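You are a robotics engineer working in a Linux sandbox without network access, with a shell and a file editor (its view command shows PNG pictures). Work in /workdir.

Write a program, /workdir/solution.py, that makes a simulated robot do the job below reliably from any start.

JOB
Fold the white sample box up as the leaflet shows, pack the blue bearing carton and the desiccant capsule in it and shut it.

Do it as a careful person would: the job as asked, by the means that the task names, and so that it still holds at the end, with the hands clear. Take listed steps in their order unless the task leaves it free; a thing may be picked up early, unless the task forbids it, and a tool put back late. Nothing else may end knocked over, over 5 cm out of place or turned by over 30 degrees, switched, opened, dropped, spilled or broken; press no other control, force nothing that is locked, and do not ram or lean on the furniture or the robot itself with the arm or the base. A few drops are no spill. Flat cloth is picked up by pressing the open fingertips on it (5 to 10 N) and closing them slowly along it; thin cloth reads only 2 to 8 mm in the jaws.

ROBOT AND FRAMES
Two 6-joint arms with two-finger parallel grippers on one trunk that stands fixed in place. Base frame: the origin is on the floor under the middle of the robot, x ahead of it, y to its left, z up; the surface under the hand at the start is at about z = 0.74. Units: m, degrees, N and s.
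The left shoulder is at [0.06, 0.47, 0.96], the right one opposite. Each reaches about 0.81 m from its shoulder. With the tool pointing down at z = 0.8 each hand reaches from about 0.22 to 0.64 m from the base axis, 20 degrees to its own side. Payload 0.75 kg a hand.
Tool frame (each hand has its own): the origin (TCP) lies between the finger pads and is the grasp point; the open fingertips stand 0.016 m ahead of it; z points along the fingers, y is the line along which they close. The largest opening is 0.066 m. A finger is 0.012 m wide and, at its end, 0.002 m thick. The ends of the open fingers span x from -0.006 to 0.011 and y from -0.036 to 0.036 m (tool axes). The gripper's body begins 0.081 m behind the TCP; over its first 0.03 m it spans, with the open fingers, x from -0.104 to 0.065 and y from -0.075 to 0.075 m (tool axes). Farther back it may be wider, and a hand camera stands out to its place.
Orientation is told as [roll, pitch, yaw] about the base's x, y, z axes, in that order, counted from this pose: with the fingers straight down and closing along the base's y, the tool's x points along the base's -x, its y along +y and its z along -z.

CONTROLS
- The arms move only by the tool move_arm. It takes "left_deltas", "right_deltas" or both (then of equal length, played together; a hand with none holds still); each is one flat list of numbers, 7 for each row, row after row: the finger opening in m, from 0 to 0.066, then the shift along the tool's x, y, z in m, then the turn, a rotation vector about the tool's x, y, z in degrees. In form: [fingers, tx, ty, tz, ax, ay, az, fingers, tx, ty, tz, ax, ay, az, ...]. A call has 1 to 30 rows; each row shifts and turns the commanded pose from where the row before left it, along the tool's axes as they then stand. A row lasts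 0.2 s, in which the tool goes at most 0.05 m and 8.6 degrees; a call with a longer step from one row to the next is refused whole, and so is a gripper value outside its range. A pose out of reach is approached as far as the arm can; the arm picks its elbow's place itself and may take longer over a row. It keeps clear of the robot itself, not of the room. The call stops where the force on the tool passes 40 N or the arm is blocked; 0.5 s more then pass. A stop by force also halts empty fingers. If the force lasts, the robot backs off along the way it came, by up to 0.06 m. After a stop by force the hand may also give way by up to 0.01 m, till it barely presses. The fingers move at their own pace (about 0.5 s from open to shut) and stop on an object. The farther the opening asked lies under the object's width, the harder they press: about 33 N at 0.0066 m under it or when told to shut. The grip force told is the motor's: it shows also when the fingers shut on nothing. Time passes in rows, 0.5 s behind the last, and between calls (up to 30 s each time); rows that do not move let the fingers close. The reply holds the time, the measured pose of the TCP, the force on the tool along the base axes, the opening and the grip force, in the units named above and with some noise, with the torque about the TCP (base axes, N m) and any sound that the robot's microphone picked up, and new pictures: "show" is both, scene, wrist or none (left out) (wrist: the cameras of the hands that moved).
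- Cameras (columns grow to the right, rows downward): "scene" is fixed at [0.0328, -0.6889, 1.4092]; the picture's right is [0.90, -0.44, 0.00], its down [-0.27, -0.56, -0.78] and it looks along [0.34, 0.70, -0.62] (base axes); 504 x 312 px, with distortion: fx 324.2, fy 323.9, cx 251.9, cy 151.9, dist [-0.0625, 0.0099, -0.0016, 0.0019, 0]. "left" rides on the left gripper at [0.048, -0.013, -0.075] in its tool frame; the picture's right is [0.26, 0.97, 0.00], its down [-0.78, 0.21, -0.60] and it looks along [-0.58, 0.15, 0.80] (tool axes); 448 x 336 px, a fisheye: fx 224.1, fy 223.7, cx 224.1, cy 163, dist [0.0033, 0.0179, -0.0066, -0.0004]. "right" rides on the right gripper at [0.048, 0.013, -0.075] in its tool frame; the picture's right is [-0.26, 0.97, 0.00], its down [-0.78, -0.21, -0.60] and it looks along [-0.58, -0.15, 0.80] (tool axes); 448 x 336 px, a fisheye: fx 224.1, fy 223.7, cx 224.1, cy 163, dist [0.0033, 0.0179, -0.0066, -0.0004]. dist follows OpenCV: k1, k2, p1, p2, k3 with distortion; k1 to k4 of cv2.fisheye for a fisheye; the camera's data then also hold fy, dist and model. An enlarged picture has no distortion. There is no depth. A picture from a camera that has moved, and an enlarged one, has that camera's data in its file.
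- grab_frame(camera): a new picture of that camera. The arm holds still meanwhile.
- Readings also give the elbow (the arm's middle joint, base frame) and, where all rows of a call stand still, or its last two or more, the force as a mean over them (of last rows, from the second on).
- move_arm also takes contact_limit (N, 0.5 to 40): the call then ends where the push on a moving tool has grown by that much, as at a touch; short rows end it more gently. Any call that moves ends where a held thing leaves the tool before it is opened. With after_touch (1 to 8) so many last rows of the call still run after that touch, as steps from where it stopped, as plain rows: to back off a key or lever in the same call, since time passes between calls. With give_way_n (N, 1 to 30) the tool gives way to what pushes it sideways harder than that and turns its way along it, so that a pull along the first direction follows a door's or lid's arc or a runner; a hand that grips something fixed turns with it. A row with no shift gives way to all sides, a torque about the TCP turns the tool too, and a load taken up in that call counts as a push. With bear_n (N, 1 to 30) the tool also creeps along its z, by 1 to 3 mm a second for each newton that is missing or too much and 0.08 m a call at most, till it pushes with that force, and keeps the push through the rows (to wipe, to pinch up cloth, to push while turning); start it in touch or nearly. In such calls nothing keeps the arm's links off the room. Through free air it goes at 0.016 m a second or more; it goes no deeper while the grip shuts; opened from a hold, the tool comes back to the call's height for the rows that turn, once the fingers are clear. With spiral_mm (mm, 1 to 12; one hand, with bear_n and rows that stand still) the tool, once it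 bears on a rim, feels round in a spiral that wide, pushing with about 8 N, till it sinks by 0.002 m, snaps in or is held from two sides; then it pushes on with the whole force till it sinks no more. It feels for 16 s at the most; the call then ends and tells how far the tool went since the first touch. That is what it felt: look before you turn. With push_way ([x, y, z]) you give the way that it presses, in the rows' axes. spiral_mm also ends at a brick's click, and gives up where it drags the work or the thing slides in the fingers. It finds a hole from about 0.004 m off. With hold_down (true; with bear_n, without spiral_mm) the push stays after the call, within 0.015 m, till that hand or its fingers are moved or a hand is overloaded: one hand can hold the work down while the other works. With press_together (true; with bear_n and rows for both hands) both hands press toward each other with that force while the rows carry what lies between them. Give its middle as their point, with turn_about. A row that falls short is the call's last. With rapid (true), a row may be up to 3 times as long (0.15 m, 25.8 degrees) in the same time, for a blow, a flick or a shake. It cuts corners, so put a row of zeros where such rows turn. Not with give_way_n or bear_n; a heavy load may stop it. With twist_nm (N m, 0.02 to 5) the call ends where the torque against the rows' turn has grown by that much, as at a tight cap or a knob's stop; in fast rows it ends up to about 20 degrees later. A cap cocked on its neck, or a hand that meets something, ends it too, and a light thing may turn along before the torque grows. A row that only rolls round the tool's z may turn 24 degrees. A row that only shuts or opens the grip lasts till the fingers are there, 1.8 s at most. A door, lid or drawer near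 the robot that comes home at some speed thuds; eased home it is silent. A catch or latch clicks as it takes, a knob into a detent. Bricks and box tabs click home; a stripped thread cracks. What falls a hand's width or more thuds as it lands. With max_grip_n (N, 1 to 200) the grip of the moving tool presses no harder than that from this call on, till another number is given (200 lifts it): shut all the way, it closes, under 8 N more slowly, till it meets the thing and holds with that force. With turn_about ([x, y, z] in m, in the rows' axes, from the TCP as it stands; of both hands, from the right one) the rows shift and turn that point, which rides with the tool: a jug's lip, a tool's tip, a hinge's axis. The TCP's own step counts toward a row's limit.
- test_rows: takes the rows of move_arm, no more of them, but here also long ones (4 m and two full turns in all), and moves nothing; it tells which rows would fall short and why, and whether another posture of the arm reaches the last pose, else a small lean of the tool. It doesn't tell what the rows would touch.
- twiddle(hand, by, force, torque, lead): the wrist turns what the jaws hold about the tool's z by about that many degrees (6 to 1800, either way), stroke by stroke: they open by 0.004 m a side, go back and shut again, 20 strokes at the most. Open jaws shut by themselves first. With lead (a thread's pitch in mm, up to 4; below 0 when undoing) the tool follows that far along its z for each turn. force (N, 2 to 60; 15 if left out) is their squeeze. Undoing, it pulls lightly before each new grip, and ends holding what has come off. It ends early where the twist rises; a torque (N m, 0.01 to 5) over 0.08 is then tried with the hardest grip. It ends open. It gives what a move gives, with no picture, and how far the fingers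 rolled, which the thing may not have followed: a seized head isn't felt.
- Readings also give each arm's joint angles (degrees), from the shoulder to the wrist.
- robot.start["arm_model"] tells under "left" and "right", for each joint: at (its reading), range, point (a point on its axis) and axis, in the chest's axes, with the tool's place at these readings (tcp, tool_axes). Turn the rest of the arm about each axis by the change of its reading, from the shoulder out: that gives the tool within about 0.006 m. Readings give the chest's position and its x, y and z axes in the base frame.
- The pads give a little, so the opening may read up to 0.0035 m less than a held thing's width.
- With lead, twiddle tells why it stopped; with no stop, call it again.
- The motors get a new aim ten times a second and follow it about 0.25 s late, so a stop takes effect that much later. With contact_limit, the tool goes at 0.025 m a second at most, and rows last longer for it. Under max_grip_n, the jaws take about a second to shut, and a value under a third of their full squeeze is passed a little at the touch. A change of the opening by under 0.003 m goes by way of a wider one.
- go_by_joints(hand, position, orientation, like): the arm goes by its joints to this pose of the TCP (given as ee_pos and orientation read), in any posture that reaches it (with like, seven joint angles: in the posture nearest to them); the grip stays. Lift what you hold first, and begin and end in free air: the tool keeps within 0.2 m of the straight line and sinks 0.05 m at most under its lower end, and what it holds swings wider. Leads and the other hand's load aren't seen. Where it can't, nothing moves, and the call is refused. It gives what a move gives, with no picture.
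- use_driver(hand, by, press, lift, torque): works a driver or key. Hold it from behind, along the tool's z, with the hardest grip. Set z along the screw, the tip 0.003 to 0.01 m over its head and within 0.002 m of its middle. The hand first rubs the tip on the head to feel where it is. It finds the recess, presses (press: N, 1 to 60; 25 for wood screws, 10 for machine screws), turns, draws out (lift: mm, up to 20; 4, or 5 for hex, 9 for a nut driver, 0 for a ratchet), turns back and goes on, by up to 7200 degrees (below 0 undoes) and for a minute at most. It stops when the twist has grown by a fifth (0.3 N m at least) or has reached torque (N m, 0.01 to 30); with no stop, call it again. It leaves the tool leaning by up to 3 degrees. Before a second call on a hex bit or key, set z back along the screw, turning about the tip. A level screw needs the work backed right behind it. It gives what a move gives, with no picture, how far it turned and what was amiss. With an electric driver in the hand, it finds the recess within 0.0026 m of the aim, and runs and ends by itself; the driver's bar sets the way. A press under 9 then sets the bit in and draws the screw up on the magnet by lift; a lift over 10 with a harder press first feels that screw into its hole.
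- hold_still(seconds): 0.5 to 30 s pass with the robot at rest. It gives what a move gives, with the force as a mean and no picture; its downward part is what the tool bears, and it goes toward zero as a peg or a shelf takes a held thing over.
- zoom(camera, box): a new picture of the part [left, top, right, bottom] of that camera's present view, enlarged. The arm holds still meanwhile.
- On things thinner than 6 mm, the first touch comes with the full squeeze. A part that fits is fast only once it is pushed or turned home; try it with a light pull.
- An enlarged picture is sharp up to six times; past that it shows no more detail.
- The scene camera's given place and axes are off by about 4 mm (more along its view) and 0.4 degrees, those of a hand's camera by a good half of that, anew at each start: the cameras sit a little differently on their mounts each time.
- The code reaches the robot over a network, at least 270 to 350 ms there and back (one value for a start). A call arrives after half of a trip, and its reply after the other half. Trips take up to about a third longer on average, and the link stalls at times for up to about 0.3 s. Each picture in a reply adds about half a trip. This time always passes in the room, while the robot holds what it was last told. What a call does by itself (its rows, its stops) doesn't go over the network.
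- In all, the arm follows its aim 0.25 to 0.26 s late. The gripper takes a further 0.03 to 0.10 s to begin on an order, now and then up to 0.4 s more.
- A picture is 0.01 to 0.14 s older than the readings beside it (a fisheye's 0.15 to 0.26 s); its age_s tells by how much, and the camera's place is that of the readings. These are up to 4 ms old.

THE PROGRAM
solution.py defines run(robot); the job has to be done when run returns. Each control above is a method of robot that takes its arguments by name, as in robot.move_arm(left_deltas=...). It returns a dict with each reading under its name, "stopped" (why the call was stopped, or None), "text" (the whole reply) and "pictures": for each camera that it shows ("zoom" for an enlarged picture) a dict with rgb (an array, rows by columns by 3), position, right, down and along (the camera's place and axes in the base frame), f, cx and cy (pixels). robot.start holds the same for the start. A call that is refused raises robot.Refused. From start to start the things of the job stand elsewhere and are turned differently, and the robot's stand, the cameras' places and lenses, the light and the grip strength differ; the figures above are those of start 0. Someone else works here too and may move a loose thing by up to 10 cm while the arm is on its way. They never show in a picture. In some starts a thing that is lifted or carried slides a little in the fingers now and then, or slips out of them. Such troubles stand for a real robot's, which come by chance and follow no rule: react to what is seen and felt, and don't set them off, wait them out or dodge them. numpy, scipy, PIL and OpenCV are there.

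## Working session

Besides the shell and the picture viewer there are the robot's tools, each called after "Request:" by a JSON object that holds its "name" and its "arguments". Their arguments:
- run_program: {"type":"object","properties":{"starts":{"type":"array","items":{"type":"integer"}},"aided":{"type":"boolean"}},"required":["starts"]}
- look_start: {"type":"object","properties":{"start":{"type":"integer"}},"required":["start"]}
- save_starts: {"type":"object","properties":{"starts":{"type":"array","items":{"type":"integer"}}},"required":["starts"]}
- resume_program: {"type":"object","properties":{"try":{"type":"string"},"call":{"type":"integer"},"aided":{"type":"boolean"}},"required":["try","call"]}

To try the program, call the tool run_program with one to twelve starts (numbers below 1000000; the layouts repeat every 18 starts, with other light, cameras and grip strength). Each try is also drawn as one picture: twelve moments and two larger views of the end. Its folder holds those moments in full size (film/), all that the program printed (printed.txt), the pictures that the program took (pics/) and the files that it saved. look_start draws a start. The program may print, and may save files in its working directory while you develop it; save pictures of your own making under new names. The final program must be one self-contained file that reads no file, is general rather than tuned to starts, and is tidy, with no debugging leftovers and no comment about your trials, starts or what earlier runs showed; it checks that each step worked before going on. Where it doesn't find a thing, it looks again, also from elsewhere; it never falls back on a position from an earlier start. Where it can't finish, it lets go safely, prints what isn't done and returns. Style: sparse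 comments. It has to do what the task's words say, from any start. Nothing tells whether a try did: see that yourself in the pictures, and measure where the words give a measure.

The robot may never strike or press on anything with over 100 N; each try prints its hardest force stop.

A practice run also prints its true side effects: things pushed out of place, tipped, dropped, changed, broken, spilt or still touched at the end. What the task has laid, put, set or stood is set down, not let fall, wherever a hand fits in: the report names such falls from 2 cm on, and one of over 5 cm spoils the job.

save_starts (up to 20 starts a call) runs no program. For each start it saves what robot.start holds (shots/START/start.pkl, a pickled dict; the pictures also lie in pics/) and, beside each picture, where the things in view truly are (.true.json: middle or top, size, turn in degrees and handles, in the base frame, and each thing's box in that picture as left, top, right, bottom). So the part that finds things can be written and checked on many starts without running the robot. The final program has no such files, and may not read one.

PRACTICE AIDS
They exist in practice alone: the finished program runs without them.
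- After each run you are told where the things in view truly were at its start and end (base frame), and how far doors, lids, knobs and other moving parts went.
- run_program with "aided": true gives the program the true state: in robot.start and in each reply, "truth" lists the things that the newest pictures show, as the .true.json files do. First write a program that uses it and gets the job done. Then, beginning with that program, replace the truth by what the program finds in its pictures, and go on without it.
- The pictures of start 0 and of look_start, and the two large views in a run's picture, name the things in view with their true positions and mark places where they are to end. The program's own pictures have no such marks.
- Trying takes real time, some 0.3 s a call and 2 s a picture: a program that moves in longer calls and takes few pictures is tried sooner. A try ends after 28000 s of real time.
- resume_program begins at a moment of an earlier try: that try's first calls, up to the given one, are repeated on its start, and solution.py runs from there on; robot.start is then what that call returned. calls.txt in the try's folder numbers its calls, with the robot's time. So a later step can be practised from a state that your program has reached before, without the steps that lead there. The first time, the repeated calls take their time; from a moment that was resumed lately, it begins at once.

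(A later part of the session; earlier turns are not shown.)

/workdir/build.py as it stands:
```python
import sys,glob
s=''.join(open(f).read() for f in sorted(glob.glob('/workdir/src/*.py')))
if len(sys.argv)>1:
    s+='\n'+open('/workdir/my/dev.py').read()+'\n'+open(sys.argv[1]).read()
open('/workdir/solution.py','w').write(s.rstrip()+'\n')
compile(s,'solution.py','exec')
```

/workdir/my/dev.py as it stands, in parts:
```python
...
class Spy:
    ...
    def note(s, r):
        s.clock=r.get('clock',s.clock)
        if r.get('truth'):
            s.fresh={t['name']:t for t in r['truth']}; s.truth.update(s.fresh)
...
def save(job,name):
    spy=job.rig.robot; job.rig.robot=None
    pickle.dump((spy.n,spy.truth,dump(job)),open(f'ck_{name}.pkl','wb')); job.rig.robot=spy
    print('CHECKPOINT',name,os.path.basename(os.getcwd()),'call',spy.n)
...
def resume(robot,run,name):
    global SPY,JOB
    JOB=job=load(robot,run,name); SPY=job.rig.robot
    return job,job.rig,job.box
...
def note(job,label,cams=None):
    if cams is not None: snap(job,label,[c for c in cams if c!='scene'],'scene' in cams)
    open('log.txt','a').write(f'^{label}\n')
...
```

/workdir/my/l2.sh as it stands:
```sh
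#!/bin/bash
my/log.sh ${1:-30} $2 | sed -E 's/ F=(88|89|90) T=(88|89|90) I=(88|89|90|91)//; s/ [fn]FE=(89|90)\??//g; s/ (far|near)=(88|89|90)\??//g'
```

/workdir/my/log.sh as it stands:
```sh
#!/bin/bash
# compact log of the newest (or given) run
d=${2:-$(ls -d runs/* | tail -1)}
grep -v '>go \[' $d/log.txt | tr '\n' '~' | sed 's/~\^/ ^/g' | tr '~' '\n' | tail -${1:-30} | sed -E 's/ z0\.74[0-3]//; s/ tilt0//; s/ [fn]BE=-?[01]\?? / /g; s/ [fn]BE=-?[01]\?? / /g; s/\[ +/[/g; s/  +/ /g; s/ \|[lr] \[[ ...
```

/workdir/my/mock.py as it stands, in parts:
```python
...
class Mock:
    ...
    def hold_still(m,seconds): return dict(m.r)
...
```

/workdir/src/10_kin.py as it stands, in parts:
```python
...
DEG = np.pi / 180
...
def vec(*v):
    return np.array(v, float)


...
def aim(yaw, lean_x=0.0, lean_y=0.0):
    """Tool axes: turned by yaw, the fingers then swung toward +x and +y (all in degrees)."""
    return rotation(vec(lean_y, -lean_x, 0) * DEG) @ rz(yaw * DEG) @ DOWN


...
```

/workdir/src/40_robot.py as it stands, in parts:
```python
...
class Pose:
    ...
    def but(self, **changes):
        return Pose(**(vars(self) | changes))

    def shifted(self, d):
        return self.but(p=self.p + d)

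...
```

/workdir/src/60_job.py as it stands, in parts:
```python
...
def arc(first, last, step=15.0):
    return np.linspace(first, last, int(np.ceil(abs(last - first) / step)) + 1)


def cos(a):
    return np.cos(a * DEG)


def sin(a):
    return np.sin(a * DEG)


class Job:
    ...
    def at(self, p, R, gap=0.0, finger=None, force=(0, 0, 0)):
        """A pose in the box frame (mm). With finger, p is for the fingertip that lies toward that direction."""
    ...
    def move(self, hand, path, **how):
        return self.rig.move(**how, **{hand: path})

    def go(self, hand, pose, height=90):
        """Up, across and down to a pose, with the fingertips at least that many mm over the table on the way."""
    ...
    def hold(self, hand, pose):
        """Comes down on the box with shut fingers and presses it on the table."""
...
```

Request:
{"name": "resume_program", "arguments": {"try": "071_start3", "call": 186, "aided": true}}

```text
start 3: the program ran to its end; ended at 517 s after 25 calls; force stops 0; side effects: sample box is still touched; picture: runs/073_start3/film.png
truly, at the start (base frame, m): white sample box middle [0.365, -0.04, 0.741], turned -171.0 degrees; blue bearing carton middle [0.42, 0.308, 0.75], turned -102.0 degrees; white sample box inside top [0.365, -0.042, 0.743], turned -171.0 degrees; desiccant capsule middle [0.245, 0.352, 0.75], turned 86.0 degrees; white sample box right side middle [0.265, -0.056, 0.741], turned to -0.0 degrees (shut 90.0, open 0.0); white sample box front wall middle [0.347, 0.065, 0.741], turned to -0.0 degrees (shut 90.0, open 0.0); white sample box left side middle [0.464, -0.023, 0.741], turned to -0.0 degrees (shut 90.0, open 0.0); white sample box wall top middle [0.343, 0.092, 0.741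], turned to -0.0 degrees (shut 90.0, open 0.0); white sample box back wall middle [0.382, -0.145, 0.741], turned to -0.0 degrees (shut 90.0, open 0.0); white sample box right front ear middle [0.247, 0.05, 0.741], turned to -0.0 degrees (shut 90.0, open 0.0); white sample box right back ear middle [0.282, -0.161, 0.741], turned to 0.0 degrees (shut 90.0, open 0.0); white sample box inner wall middle [0.338, 0.12, 0.741], turned to 0.0 degrees (shut 90.0, open 0.0); white sample box left front ear middle [0.447, 0.083, 0.741], turned to -0.0 degrees (shut 90.0, open 0.0); white sample box left back ear middle [0.482, -0.128, 0.741], turned to 0.0 degrees (shut 90.0, open 0.0); white sample box lid middle [0.399, -0.244, 0.741], turned to 0.0 degrees (shut 90.0, open 0.0); white sample box right lid wing middle [0.309, -0.262, 0.741], turned to 0.0 degrees (shut 90.0, open 0.0)
truly, at the end (base frame, m): white sample box middle [0.354, -0.071, 0.741], turned 179.0 degrees; blue bearing carton middle [0.42, 0.308, 0.75], turned -102.0 degrees; white sample box inside top [0.354, -0.073, 0.743], turned 179.0 degrees; desiccant capsule middle [0.245, 0.352, 0.75], turned 86.0 degrees; white sample box inner wall middle [0.355, 0.004, 0.766], turned to 89.3 degrees (shut 90.0, open 0.0); white sample box front wall middle [0.356, 0.011, 0.766], turned to 89.4 degrees (shut 90.0, open 0.0); white sample box wall top middle [0.355, 0.008, 0.791], turned to 89.9 degrees (shut 90.0, open 0.0); white sample box right front ear middle [0.308, 0.008, 0.766], turned to 89.6 degrees (shut 90.0, open 0.0); white sample box lid flap middle [0.348, -0.329, 0.861], turned to 52.4 degrees (shut 90.0, open 0.0); white sample box left front ear middle [0.403, 0.006, 0.766], turned to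 89.6 degrees (shut 90.0, open 0.0); white sample box right side middle [0.277, -0.069, 0.766], turned to 89.2 degrees (shut 90.0, open 0.0); white sample box left side middle [0.431, -0.073, 0.766], turned to 89.2 degrees (shut 90.0, open 0.0); white sample box right back ear middle [0.303, -0.149, 0.766], turned to 89.0 degrees (shut 90.0, open 0.0); white sample box left back ear middle [0.401, -0.151, 0.766], turned to 87.8 degrees (shut 90.0, open 0.0); white sample box back wall middle [0.352, -0.175, 0.751], turned to 22.0 degrees (shut 90.0, open 0.0); white sample box lid middle [0.35, -0.263, 0.801], turned to 10.3 degrees (shut 90.0, open 0.0)
truly, parts that move: white sample box right side turns from 90 (shut) to 0 (open) degrees: -0 at the start, -0 to 89.2 on the way, 89.2 at the end; white sample box front wall turns from 90 (shut) to 0 (open) degrees: -0 at the start, -0 to 89.4 on the way, 89.4 at the end; white sample box left side turns from 90 (shut) to 0 (open) degrees: -0 at the start, -0 to 89.2 on the way, 89.2 at the end; white sample box wall top turns from 90 (shut) to 0 (open) degrees: -0 at the start, -0 to 90 on the way, 89.9 at the end; white sample box back wall turns from 90 (shut) to 0 (open) degrees: -0 at the start, -0 to 31.8 on the way, 22 at the end; white sample box right front ear turns from 90 (shut) to 0 (open) degrees: -0 at the start, -0 to 89.6 on the way, 89.6 at the end; white sample box right back ear turns from 90 (shut) to 0 (open) degrees: 0 at the start, 0 to 89 on the way, 89 at the end; white sample box inner wall turns from 90 (shut) to 0 (open) degrees: 0 at the start, 0 to 89.3 on the way, 89.3 at the end
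CHECKPOINT wings 073_start3 call 205
CHECKPOINT flap 073_start3 call 211
```

```bash
cd /workdir && my/l2.sh 40 | sed -E 's/ [fn]BE=(88|89|90)\??//g' | tail -32
```

```text
fold_wing [189] .353 -0.071 -1.1 B=27 L=14 Fl=1 nW=1? |r*[100 -214 100] e[0 0 -4] g2 F[-5 -0 3] ^gripped
fold_wing [190] .352 -0.071 -1.7 B=32 L=8 Fl=-15 fW=139 nW=1? |r*[52 -202 117] e[2 1 0] g2 F[12 4 -7] ^over
fold_wing [191] .352 -0.071 -1.7 B=29 L=9 Fl=-2 fW=65 nW=1? |r*[90 -220 160] e[-0 -0 -1] g20 F[2 1 -7] 
flatten_wing [193] .353 -0.071 -1.7 B=29 L=9 Fl=-2 fW=65 nW=1? |r*[98 -212 106] e[-1 0 -1] g21 F[11 -1 -7] ^beside
flatten_wing [194] .348 -0.073 -5.1 B=30 L=10 Fl=-2 fW=172 nW=1? |r*[48 -220 104] e[5 -3 3] g4 F[6 -1 -0] ^flat
flatten_wing [195] .348 -0.073 -5.1 B=29 L=12 Fl=-2 fW=92 nW=1? |r*[98 -246 138] e[1 1 2] g24 F[1 0 -7] ^far
fold_wing [198] .348 -0.073 -5.1 B=27 L=13 Fl=-2 fW=92? |r*[-97 -215 104] e[3 0 1] g2 F[-6 -3 4] ^gripped
fold_wing [199] .348 -0.073 -5.1 B=26 L=14 Fl=-19 fW=92? nW=128 |r*[-54 -203 118] e[-1 -1 -1] g2 F[-10 -3 3] ^over
fold_wing [200] .348 -0.073 -5.1 B=29 L=9 Fl=-6 fW=92? nW=66 |r*[-86 -230 157] e[1 -2 1] g20 F[1 1 -6] 
flatten_wing [202] .348 -0.073 -5.1 B=29 L=9 Fl=-6 fW=92? nW=66 |r*[-97 -213 108] e[2 -1 1] g22 F[-5 -1 3] ^beside
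flatten_wing [203] .353 -0.071 -1.7 B=26 L=15 Fl=-6 fW=92? nW=172 |r*[-45 -216 103] e[-2 1 2] g4 F[-10 -3 4] ^flat
flatten_wing [204] .353 -0.071 -1.7 B=27 L=13 Fl=-6 fW=92? nW=93 |r*[-98 -246 139] e[-1 0 3] g24 F[2 2 -7] ^near
fold_flap [207] .353 -0.071 -1.7 B=27? L=13 Fl=-6 fW=92 nW=93 |r*[1 -255 129] e[1 -1 -1] g2 F[5 -2 2] 
fold_flap [208] .354 -0.071 -1.1 B=27? L=13 Fl=112 fW=92 nW=93 |r*[2 -255 87] e[2 3 1] g2 F[-11 -7 2] ^flap
fold_flap [210] .354 -0.071 -1.1 B=22 L=10 Fl=52 fW=92 nW=93 |r*[2 -267 171] e[2 -1 3] g30 F[1 1 -6] ^flap
```

```bash
cd /workdir
cat >> src/60_job.py <<'EOF'

    def behind_lid(self, back, lid, u, force=(0, 0)):
        """The right hand's upper finger on the outside of the lid, u mm from its crease; the lower one behind the box."""
        def way(a):
            return vec(-cos(a), sin(a))

        tip = vec(-81.6, 1.4) + 49.1 * way(back) + u * way(back + lid) + 1.4 * way(back + lid - 90)
        lean = min(54, np.arccos(np.clip((tip[0] + 84.5) / 62, 0, 1)) / DEG)
        return self.at((0, *(tip - 31 * vec(cos(lean), sin(lean)))), aim(0, 0, lean), 62, force=(0, *force))

    def pushing_lid(self, back, lid, u, more=0.0):
        force = (110 / u if lid > 25 else 110 / (u + 49)) + more
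        return self.behind_lid(back, lid, u, force * vec(sin(back + lid), cos(back + lid)))

    def lower_lid(self):
        back, lid = self.box.angles["back"], self.box.angles["lid"]
        self.hold("left", self.at((0, 77, 52), aim(0, 0, -40), force=(0, -1, -10)))
        self.go("right", self.behind_lid(back - 8, lid, 195), height=200)
        self.move("right", [self.behind_lid(back - 5, lid, 140)] + [self.pushing_lid(*stage) for stage in
                  ((back + 12, lid + 2, 125), (55, 17, 100), (72, 19, 75), (90, 22, 55))], step=12)
        self.note("upright", ["scene"])
        self.move("right", [self.pushing_lid(90, a, 52) for a in arc(30, 56, 9)], step=5, turn=3, rest=1)
        self.note("lowered", ["scene", "left"])

    def tuck_flap(self):
        def finger(y, z, push=0.0, lean=22):
            return self.at((0, y + 2.5, z), aim(0, 0, -lean), force=(0, -push, 0))

        self.move("left", [finger(76, 53, lean=40), finger(100, 70, lean=35), finger(100, 104)], step=12)
        self.note("before", ["scene", "left"])
        self.rig.move(left=[finger(86, 100, 0.5), finger(76, 88, 1.5), finger(66, 76, 2.5)],
                      right=[self.pushing_lid(90, a, 52, 1) for a in (58, 60, 62)], step=4)
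        self.note("pushed", ["scene", "left"])
        self.rig.move(left=[finger(66, 64, 2.5), finger(67, 58, 3.5)],
                      right=[self.pushing_lid(90, a, 52, 1.5) for a in (72, 81)], step=3, turn=2, rest=1)
        self.note("in", ["scene", "left"])
        self.move("left", [finger(95, 62), finger(95, 110)], step=8)
        self.note("left away")

    def press_lid(self):
        def finger(z, force=0.0):
            return self.at((0, 55, z), aim(0, 0, -22), force=(0, 0, -force))

        self.move("left", [finger(105), finger(60, 1), finger(48, 4)], step=6, rest=2)
        self.note("pressed", ["scene"])
        here = self.rig.right.goal.but(force=np.zeros(3))
        self.move("right", [here.shifted(self.box.R @ vec(0, -0.02, 0.02)), here.shifted(self.box.R @ vec(0, -0.05, 0.08))], step=10)
        self.note("right away")
        self.move("left", [finger(60), finger(110)], step=6, rest=3)
        self.note("released", ["scene"])
EOF
cat > my/e3.py <<'EOF'
def experiment(robot):
    job,rig,box=resume(robot,'073','flap'); job.look()
    job.lower_lid(); job.look()
    save(job,'low')
    job.tuck_flap(); job.look()
    job.press_lid()
    rig.robot.hold_still(seconds=10)
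EOF
python3 build.py my/e3.py; LIM=8 LX=.4925 python3 my/mock.py 3
```

```text
  ! lower_lid:958 box=-25(r:rail b:flap)
  ! lower_lid:961 box=-17(r:rail b:lid)
CHECKPOINT low mock call 216
  ! tuck_flap:970 box=3(r:rail b:lid)
clock 42
```

```bash
cd /workdir && wc -l src/*.py my/*.py && cat src/60_job.py
```

```text
  106 src/10_kin.py
  107 src/20_model.py
  225 src/30_cam.py
   33 src/35_hand.py
  138 src/40_robot.py
  380 src/60_job.py
   39 my/boxm.py
   21 my/cal.py
   27 my/cal2.py
  140 my/dev.py
   13 my/e1.py
   21 my/e2.py
    7 my/e3.py
   58 my/fit0.py
   19 my/geo.py
   24 my/hys.py
   17 my/hys2.py
   41 my/kin.py
   15 my/leaf.py
   12 my/lib.py
   97 my/mock.py
   14 my/mont.py
  135 my/old_rock.py
   14 my/t.py
   12 my/tab.py
   15 my/tab2.py
   20 my/v.py
 1750 total
# ---------------------------------------------------------------- the job

SIDES = {"far": 1, "near": -1}
OWN_SIDE = {"left": 1, "right": -1}
SIDE_HINGE, SIDE_WIDTH = 76.5, 48.7
HOLD = 14.0


def arc(first, last, step=15.0):
    return np.linspace(first, last, int(np.ceil(abs(last - first) / step)) + 1)


def cos(a):
    return np.cos(a * DEG)


def sin(a):
    return np.sin(a * DEG)


class Job:
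    def __init__(self, robot):
        self.rig = Rig(robot)
        self.box = None

    def at(self, p, R, gap=0.0, finger=None, force=(0, 0, 0)):
        """A pose in the box frame (mm). With finger, p is for the fingertip that lies toward that direction."""
        p = vec(*p)
        if finger is not None:
            p = p - R[:, 1] * np.sign(R[:, 1] @ finger) * gap / 2
        if p[2] - abs(R[2, 1]) * gap / 2 < -2:
            raise Trouble("a fingertip would be under the table")
        return Pose(self.box.at(*p), self.box.R @ R, gap * MM, self.box.R @ vec(*force))

    def move(self, hand, path, **how):
        return self.rig.move(**how, **{hand: path})

    def go(self, hand, pose, height=90):
        """Up, across and down to a pose, with the fingertips at least that many mm over the table on the way."""
        here = self.rig.arms[hand].goal.but(force=np.zeros(3))
        near = np.linalg.norm((here.p - pose.p)[:2]) < 0.03 and np.linalg.norm(rotvec(here.R @ pose.R.T)) < 20 * DEG
        z = max(TABLE + height * MM * (not near), min(here.p[2], pose.p[2]))
        rise, over = [q.shifted(EZ * max(0, z - q.p[2])) for q in (here, pose)]
        arm = self.rig.arms[hand]
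        midway = rise.toward(over, 0.5).but(R=forward(hand, (arm.joints(rise) + arm.joints(over)) / 2)[1])
        self.move(hand, [here, rise, midway, over, pose], free=True)

    def stand_by(self, hand):
        s = OWN_SIDE[hand]
        self.go(hand, Pose((0.3, s * 0.27, TABLE + 0.2), aim(0), OPEN))

    def hold(self, hand, pose):
        """Comes down on the box with shut fingers and presses it on the table."""
        touch, here = pose.but(force=np.zeros(3)), self.rig.arms[hand].goal
        if np.linalg.norm(here.p - pose.p) < 0.03:
            self.move(hand, [here.but(force=np.zeros(3)).shifted(EZ * 0.008), touch.shifted(EZ * 0.01)], step=10)
        else:
            self.go(hand, touch.shifted(EZ * 0.015))
        self.move(hand, [touch, pose], step=5)

    def drag(self, x, y, yaw):
        """Slides the flat blank with a finger of each hand pressed on it."""
        spots = {"left": ((0, 105), aim(90, 0, -25)), "right": ((0, -150), aim(0, 0, 15))}
        for hand, (p, R) in spots.items():
            self.go(hand, self.at((*p, 18), R))
        press = lambda force: {h: self.at((*p, 3), R, force=(0, 0, -force)) for h, (p, R) in spots.items()}
        self.rig.move(step=5, **press(0))
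        self.rig.move(**press(7))
        start, goal, paths = vec(self.box.x, self.box.y, self.box.yaw), vec(x, y, yaw * DEG), []
        for t in np.linspace(0, 1, 5)[1:]:
            self.box.x, self.box.y, self.box.yaw = start + (goal - start) * t
            paths.append(press(7))
        self.rig.move(step=10, turn=3, rest=1, **{h: [p[h] for p in paths] for h in HANDS})
        self.rig.move(step=10, **{h: [press(0)[h], press(0)[h].shifted(EZ * 0.03)] for h in HANDS})

    def pull(self, x, y, yaw):
        """Slides the box by its rolled front wall."""
        def pose(z, gap):
            return self.at((0, 78.2, z), aim(0), gap)

        self.go("left", pose(62, 36), height=70)
        self.move("left", [pose(22, 36), pose(22, 0)], step=12, rest=1)
        self.box.x, self.box.y, self.box.yaw = x, y, yaw * DEG
        self.move("left", pose(23, 0), step=12, turn=3, rest=1)
        self.move("left", [pose(23, 30), pose(66, 30)], step=12)

    def beside(self, s, x, y, z, lean=6, push=0.0, lift=0.0, gap=66, away=1):
        """The right hand with its outer finger at a side wall, pushing inward and lifting."""
        return self.at((s * x, y, z), aim(-90, -s * lean, away), gap, s * EX, (-s * push, 0, lift))

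    def brace(self, s, y, push=0.0):
        return self.at((-s * 22, y, 3), aim(0, 0, -40), force=(s * push, 0, -HOLD))

    def crease_side(self, side):
        """Lifts the far edge of the blank by friction, with the card behind that side's crease held down."""
        y, edge = -5, SIDE_HINGE + SIDE_WIDTH
        if side == "far":
            hinge, top, push, step = SIDE_HINGE, 40, 10, 3
            held = lambda force: self.brace(1, 25, force / 2)
        else:
            hinge, top, push, step = -SIDE_HINGE, 31, 7, 6
            held = lambda force: self.at((-106, 20, 3), aim(0, -12, -20), force=(force / 3, 0, -12))

        def pose(x, z, push=0.0, lift=0.0):
            return self.beside(1, x, y, z, push=push, lift=lift)

        def on_edge(a, push):
            r = edge - hinge
            return pose(hinge + r * cos(a) - 0.6, max(0, r * sin(a) - 2), push * cos(a), 100 / r - push * sin(a))

        self.go("right", pose(edge + 6, 15), height=70)
        self.hold("left", held(0))
        self.move("right", [pose(edge + 6, 0), pose(edge + 6, 0, 0, -1.5), pose(edge, 0, 3, -1.5)], step=5)
        ramp = np.linspace(3, push, 4)
        self.rig.move(right=[pose(edge, 0, f, -3) for f in ramp], left=[held(f) for f in ramp])
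        self.move("right", [on_edge(a, push) for a in arc(2, top, 7)], step=step)
        self.note("hooked")
        self.rig.move(right=[on_edge(a, 2) for a in arc(top, 6, 7)] + [pose(edge + 8, 22), pose(edge + 8, 40)],
                      left=held(0), step=10)
        self.move("left", held(0).but(force=np.zeros(3)).shifted(EZ * 0.025), step=5)

    def raise_side(self, side):
        """Pushes a side wall far past upright, twice: a crease keeps only about half of its bend."""
        s, y, start = SIDES[side], -5, min(self.box.angles[side], 72)

        def on_edge(a, push, clear=0.0):
            below = np.clip(SIDE_WIDTH * sin(a) - 2, 0, 7 + a / 18)
            return self.beside(s, SIDE_HINGE + SIDE_WIDTH * cos(a) - below * 0.2 + clear, y,
                               SIDE_WIDTH * sin(a) - below, push=push * cos(a / 2), lift=push / 3)

        def on_face(a, push):
            return self.beside(s, SIDE_HINGE + 41 * cos(a) + 1.4 * sin(a), y, 1.4 + 41 * sin(a) - 1.4 * cos(a),
                               np.interp(a, [120, 160], [12, 6]), push * sin(a), push * cos(a), 30,
                               np.interp(a, [120, 150], [8, 15]))

        self.go("right", on_edge(start, 0, 8), height=70)
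        self.hold("left", self.brace(s, 25))
        self.move("right", [on_edge(start, 3)] + [on_edge(a, 4) for a in arc(start + 4, 76)], step=5)
        self.note("72")
        for top, push in ((150, 8), (160, 13)):
            press = [on_face(135 + (top - 135) * t, 3 + (push - 3) * t) for t in np.linspace(0, 1, int(push * 0.7))[1:]]
            self.move("right", [on_face(a, 3) for a in arc(85, 135)] + press, step=8, rest=1)
            self.note("over")
            self.move("right", [on_face(a, 0) for a in arc(130, 65, 22)], step=12)
        self.move("right", self.beside(s, 105, y, 70, 10, gap=30))
        self.box.angles[side] = 85

    def fold_ear(self, hand, side, end):
        """Sweeps an ear round its crease, nearly onto its side wall, with the outer one of the open fingers."""
        s, e = SIDES[side], 1 if end == "front" else -1
        a = self.box.angles[side]
        up, inward = vec(s * cos(a), 0, sin(a)), vec(-s * sin(a), 0, cos(a))

        def pose(b, clear=5.0, z=29):
            along, ahead = e * EY * cos(b) + inward * sin(b), unit((inward * cos(b) - e * EY * sin(b)) * vec(1, 1, 0))
            p = vec(s * SIDE_HINGE, e * 78.2, 1.4) + along * 39
            p = p + up * (z - p[2]) / up[2] - ahead * clear
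            return self.at(p, aim(90 * e, -s * np.interp(b, [0, 130], [8, -3]), -(16 + 7 * s) if e > 0 else 22), 40, s * EX, ahead * (b > 0))

        start = min(self.box.angles[f"{side} {end} ear"], 45)
        self.go(hand, pose(start, 11 + 20 * cos(a)), height=75)
        self.move(hand, [pose(b) for b in arc(start + 10, 160)], step=8, rest=1)
        self.note("ear over")
        back = [pose(b).but(force=np.zeros(3)) for b in arc(135, 55, 20)]
        self.move(hand, back + [back[-1].shifted(EZ * 0.055)], step=15)
        self.box.angles[f"{side} {end} ear"] = 80

    def straighten_side(self, hand, side, y):
        s, a = SIDES[side], self.box.angles[side]

        def pose(x, push=0.0):
            return self.at((s * x, y, 32), aim(90 * np.sign(y), -s * 6, -(16 + 7 * s) * np.sign(y)), 45, s * EX, (-s * push, 0, 0))

        clear = SIDE_HINGE + SIDE_WIDTH * cos(a) + 9
        self.go(hand, pose(clear), height=75)
        self.move(hand, [pose(81, 2)], step=8, rest=1)
        self.move(hand, [pose(clear - 6), pose(clear - 6).shifted(EZ * 0.05)], step=12)

    def prise(self, end):
        """Lifts an end of the blank by friction on its cut edge, till it stays high enough for a finger to get under."""
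        hand, e, edge, r, push, top, tilt = (("left", 1, 185.9, 52, 7, 60, 0) if end == "front" else
                                             ("right", -1, 324.7, 200, 4.5, 38, 1))

        def pose(y, z, push=0.0, lift=0.0, a=0):
            return self.at((0, e * (edge + y), z), aim(0, 0, -e * (10 + a * tilt)), 66, e * EY, (0, -e * push, lift))

        self.go(hand, pose(7, 15), height=75)
        self.move(hand, [pose(7, 0), pose(7, 0, 0, -1.5), pose(0, 0, 3, -1.5)], step=5)
        lifting = [pose(r * cos(a) - r, r * sin(a) - 1.5, push * (1 - a / 105), 50 / r, a) for a in arc(top / 4, top, top / 4)]
        self.move(hand, [pose(0, 0, 4, -1 - push), pose(0, 0, push, -1 - push), pose(0, 3, push)] + lifting, step=4, turn=3)
        self.note("prised")
        self.move(hand, [pose(r * cos(a) - r + out, r * sin(a), a=top) for a, out in ((top * 0.65, 5), (top * 0.55, 35))], step=8)

    def scoop(self, e, x, y, z, force=(0, 0, 0), yaw=0):
        """An open hand laid low at one end of the box, so that its lower finger is a ramp; y counts outward."""
        return self.at((x, e * y, z), aim(yaw, 0, -54 * e), 66, e * EY, vec(*force) * (1, e, 1))

    def swung(self, e, hinge, a, r, force=0.0):
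        return self.scoop(e, 0, hinge + r * cos(a), 1.4 + r * sin(a), (0, -force * sin(a), force * cos(a)))

    def raise_front(self):
        self.go("left", self.scoop(1, 0, 212, 12), height=25)
        self.move("left", [self.scoop(1, 0, y, z, (0, -f, f / 2)) for y, z, f in
                           ((205, 2, 0), (174, 2, 0), (168, 11, 1), (155, 20, 2))], step=5)
        self.note("under")
        self.move("left", [self.swung(1, 81.6, a, 60, 2) for a in arc(28, 94)], step=8)
        self.note("90")
        self.move("left", [self.swung(1, 81.6, a, r) for a, r in ((60, 62), (35, 70), (18, 125), (25, 140))], step=15)
        self.box.angles["front"] = 45

    def on(self, panel, p, gap, angles=None, yaw=0, slant=0, force=(0, 0, 0)):
        """The jaws round a panel from the lid's free end; p in mm on the flat blank, the creases at those angles."""
        R, t = self.box.copy(angles).frames()[panel]
        return Pose(t + R @ vec(*p) * MM, R @ rz(slant * DEG) @ aim(yaw, 0, 90), gap * MM, R @ vec(*force))

    def raise_back(self):
        def held(back, lid, gap=0, y=-268, pull=0.0):
            return self.on("lid", (0, y, 0), gap, {"back": back, "lid": lid}, force=(0, -pull, 0))

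        self.go("right", self.scoop(-1, 0, 350, 12), height=25)
        self.move("right", [self.scoop(-1, 0, 300, 12), self.swung(-1, 81.6, 15, 200), self.swung(-1, 81.6, 30, 187)], step=12)
        self.note("under")
        self.move("right", [held(15, 22, 30), held(15, 22)], step=12, rest=1)
        self.note("pinched")
        self.move("right", [held(a, np.interp(a, [15, 60], [22, 4]), pull=3) for a in arc(25, 92)], step=15, rest=1)
        self.note("90")
        self.move("right", [held(a, 4) for a in arc(80, 40)] + [held(40, 4, 45), held(40, 4, 45, -345)], step=20)
        self.box.angles.update(back=40, lid=5)

    def fold_wing(self, side):
        """Takes a wing by its corner and turns it as far as the finger on its inside allows."""
        s, wing, start = SIDES[side], side + " wing", self.box.angles[side + " wing"]
        slant = 15 + 5 * s

        def held(a, gap=0, out=0):
            return self.on(wing, (s * (100 + out * sin(slant)), -250 - out * cos(slant), 0), gap, {wing: a}, 90 + 90 * s, slant * s)

        self.go("right", held(start, 50, 45), height=200)
        self.move("right", [held(start, 50), held(start)], step=15, rest=1)
        self.note("gripped")
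        self.move("right", [held(a) for a in arc(start + 10, 122 + slant)], step=10, rest=1)
        self.note("over")
        self.move("right", [held(a) for a in arc(120, 65)] + [held(65, 20), held(65, 20, 45)], step=15)
        self.box.angles[wing] = 68

    def flatten_wing(self, side):
        """With one finger behind the lid, wipes the wing inward with the other and pinches it flat."""
        s, wing = SIDES[side], side + " wing"

        def pose(a, y=-250, clear=0.0, shut=False):
            behind = np.interp(a, [45, 90, 135, 180], [12, 11, 7.5, 1.4]) + clear
            x, z = vec(71.9, 0) + 29 * vec(cos(a), sin(a)) + behind * vec(sin(a), -cos(a))
            gap = max(z, 4) + 2
            return self.on("lid", (s * x, y, gap / 2 - 2), 0 if shut else gap, force=(-2 * s * sin(a) * (not clear), 0, 0))

        start = self.box.angles[wing]
        self.go("right", pose(start, -295, 10).but(gap=0.05), height=150)
        self.move("right", [pose(start, clear=10).but(gap=0.05), pose(start, clear=5)], step=15)
        self.note("beside")
        self.move("right", [pose(a) for a in arc(start + 10, 160)] + [pose(175, shut=True)], step=6, rest=3)
        self.note("flat")
        self.move("right", [pose(a, clear=2) for a in arc(150, 70, 20)] + [pose(70, -295, 5)], step=15)
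        self.box.angles[wing] = 90

    def fold_flap(self):
        def held(a, gap=0, out=0):
            lowered = {n: self.box.angles[n] * np.interp(a, [0, 100], [1, 0.6]) for n in ("back", "lid")}
            return self.on("flap", (0, -297 - out, 0), gap, lowered | {"flap": a})

        start = self.box.angles["flap"]
        self.go("right", held(start, 50, 45), height=200)
        self.move("right", [held(start, 50), held(start)], step=15, rest=1)
        self.move("right", [held(a) for a in arc(start + 10, 115)], step=12, rest=1)
        self.note("flap", ["right"])
        self.move("right", [held(a) for a in arc(100, 50)] + [held(50, 30), held(50, 30, 55)], step=15)
        self.box.angles["flap"] = 55

    def roll_front(self):
        """Folds the inner wall down with one finger while the other keeps the front wall upright."""
        foot = vec(81.6, 1.4)

        def way(a):
            return vec(cos(a), sin(a))

        def jaws(tip, lean, wall, force=(0, 0)):
            """One fingertip at tip (y, z), the other just outside a front wall that stands at that angle."""
            gap = min(66, ((foot - tip) @ way(wall - 90) + 1.4) / (way(-lean) @ way(wall - 90)))
            return self.at((0, *(tip + way(-lean) * gap / 2)), aim(0, 0, -lean), gap, force=(0, *force))

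        def on_inner(wall, heading, r):
            top = np.interp(heading, [120, 200, 260], [100, 125, 160])
            return foot + 49.1 * way(wall) + 6.7 * way(top) + r * way(heading) + 1.4 * way(heading - 90)

        def lifting(wall, r=84):
            tip = foot + r * way(wall) + 2 * way(wall - 90)
            return self.at((0, *(tip + 26 * way(-58))), aim(0, 0, -58), 52, force=(0, -1, 0))

        def pressing(heading, r, lean, wall):
            force = 150 / r * way(heading + 90) * (1, 1.3) if heading < 200 else vec(-2, 150 / r * cos(heading) - 1)
            return jaws(on_inner(wall, heading, r), lean, min(wall, 87) if heading < 230 else wall, force)

        self.go("left", lifting(28, 130), height=40)
        self.move("left", [lifting(a) for a in arc(42, 90)], step=10)
        self.move("left", [pressing(130, 36, 55, 92), pressing(150, 42, 42, 92), pressing(165, 45, 32, 92)], step=6, turn=4)
        self.note("pressed")
        self.move("left", [pressing(176, 39, 28, 88), pressing(188, 32, 22, 86), pressing(203, 29, 14, 86)], step=3, turn=3)
        self.note("203")
        self.move("left", [jaws(vec(50, 33), 6, 88, (-1, -6)), jaws(vec(49, 22), 0, 90, (0, -5)),
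                           jaws(vec(49, 10), 0, 90, (0, -2))], step=4, turn=3)
        self.note("down")
        self.pinch_front()

    def pinch_front(self):
        def pose(gap, z=10):
            return self.at((0, 83.5 - max(gap, 10) / 2, z), aim(0), gap)

        self.move("left", [pose(26), pose(18), pose(0)], step=4, rest=2)
        self.note("pinched")
        self.move("left", [pose(30), pose(30, 66)], step=15)
        self.box.angles.update(front=90, top=80, inner=100)

    def seat_tabs(self):
        def pose(z, force=0.0):
            return self.at((0, 76.5, z), aim(90), force=(0, 0, -force))

        self.go("left", pose(62), height=66)
        self.move("left", [pose(53)] + [pose(52, f) for f in arc(3, 22, 2.5)], step=4, rest=1)
        self.note("seated")
        self.move("left", [pose(52), pose(70)], step=10)
        self.box.angles.update(top=90, inner=90)

    def behind_lid(self, back, lid, u, force=(0, 0)):
        """The right hand's upper finger on the outside of the lid, u mm from its crease; the lower one behind the box."""
        def way(a):
            return vec(-cos(a), sin(a))

        tip = vec(-81.6, 1.4) + 49.1 * way(back) + u * way(back + lid) + 1.4 * way(back + lid - 90)
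        lean = min(54, np.arccos(np.clip((tip[0] + 84.5) / 62, 0, 1)) / DEG)
        return self.at((0, *(tip - 31 * vec(cos(lean), sin(lean)))), aim(0, 0, lean), 62, force=(0, *force))

    def pushing_lid(self, back, lid, u, more=0.0):
        force = (110 / u if lid > 25 else 110 / (u + 49)) + more
        return self.behind_lid(back, lid, u, force * vec(sin(back + lid), cos(back + lid)))

    def lower_lid(self):
        back, lid = self.box.angles["back"], self.box.angles["lid"]
        self.hold("left", self.at((0, 77, 52), aim(0, 0, -40), force=(0, -1, -10)))
        self.go("right", self.behind_lid(back - 8, lid, 195), height=200)
        self.move("right", [self.behind_lid(back - 5, lid, 140)] + [self.pushing_lid(*stage) for stage in
                  ((back + 12, lid + 2, 125), (55, 17, 100), (72, 19, 75), (90, 22, 55))], step=12)
        self.note("upright", ["scene"])
        self.move("right", [self.pushing_lid(90, a, 52) for a in arc(30, 56, 9)], step=5, turn=3, rest=1)
        self.note("lowered", ["scene", "left"])

    def tuck_flap(self):
        def finger(y, z, push=0.0, lean=22):
            return self.at((0, y + 2.5, z), aim(0, 0, -lean), force=(0, -push, 0))

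        self.move("left", [finger(76, 53, lean=40), finger(100, 70, lean=35), finger(100, 104)], step=12)
        self.note("before", ["scene", "left"])
        self.rig.move(left=[finger(86, 100, 0.5), finger(76, 88, 1.5), finger(66, 76, 2.5)],
                      right=[self.pushing_lid(90, a, 52, 1) for a in (58, 60, 62)], step=4)
        self.note("pushed", ["scene", "left"])
        self.rig.move(left=[finger(66, 64, 2.5), finger(67, 58, 3.5)],
                      right=[self.pushing_lid(90, a, 52, 1.5) for a in (72, 81)], step=3, turn=2, rest=1)
        self.note("in", ["scene", "left"])
        self.move("left", [finger(95, 62), finger(95, 110)], step=8)
        self.note("left away")

    def press_lid(self):
        def finger(z, force=0.0):
            return self.at((0, 55, z), aim(0, 0, -22), force=(0, 0, -force))

        self.move("left", [finger(105), finger(60, 1), finger(48, 4)], step=6, rest=2)
        self.note("pressed", ["scene"])
        here = self.rig.right.goal.but(force=np.zeros(3))
        self.move("right", [here.shifted(self.box.R @ vec(0, -0.02, 0.02)), here.shifted(self.box.R @ vec(0, -0.05, 0.08))], step=10)
        self.note("right away")
        self.move("left", [finger(60), finger(110)], step=6, rest=3)
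        self.note("released", ["scene"])
```

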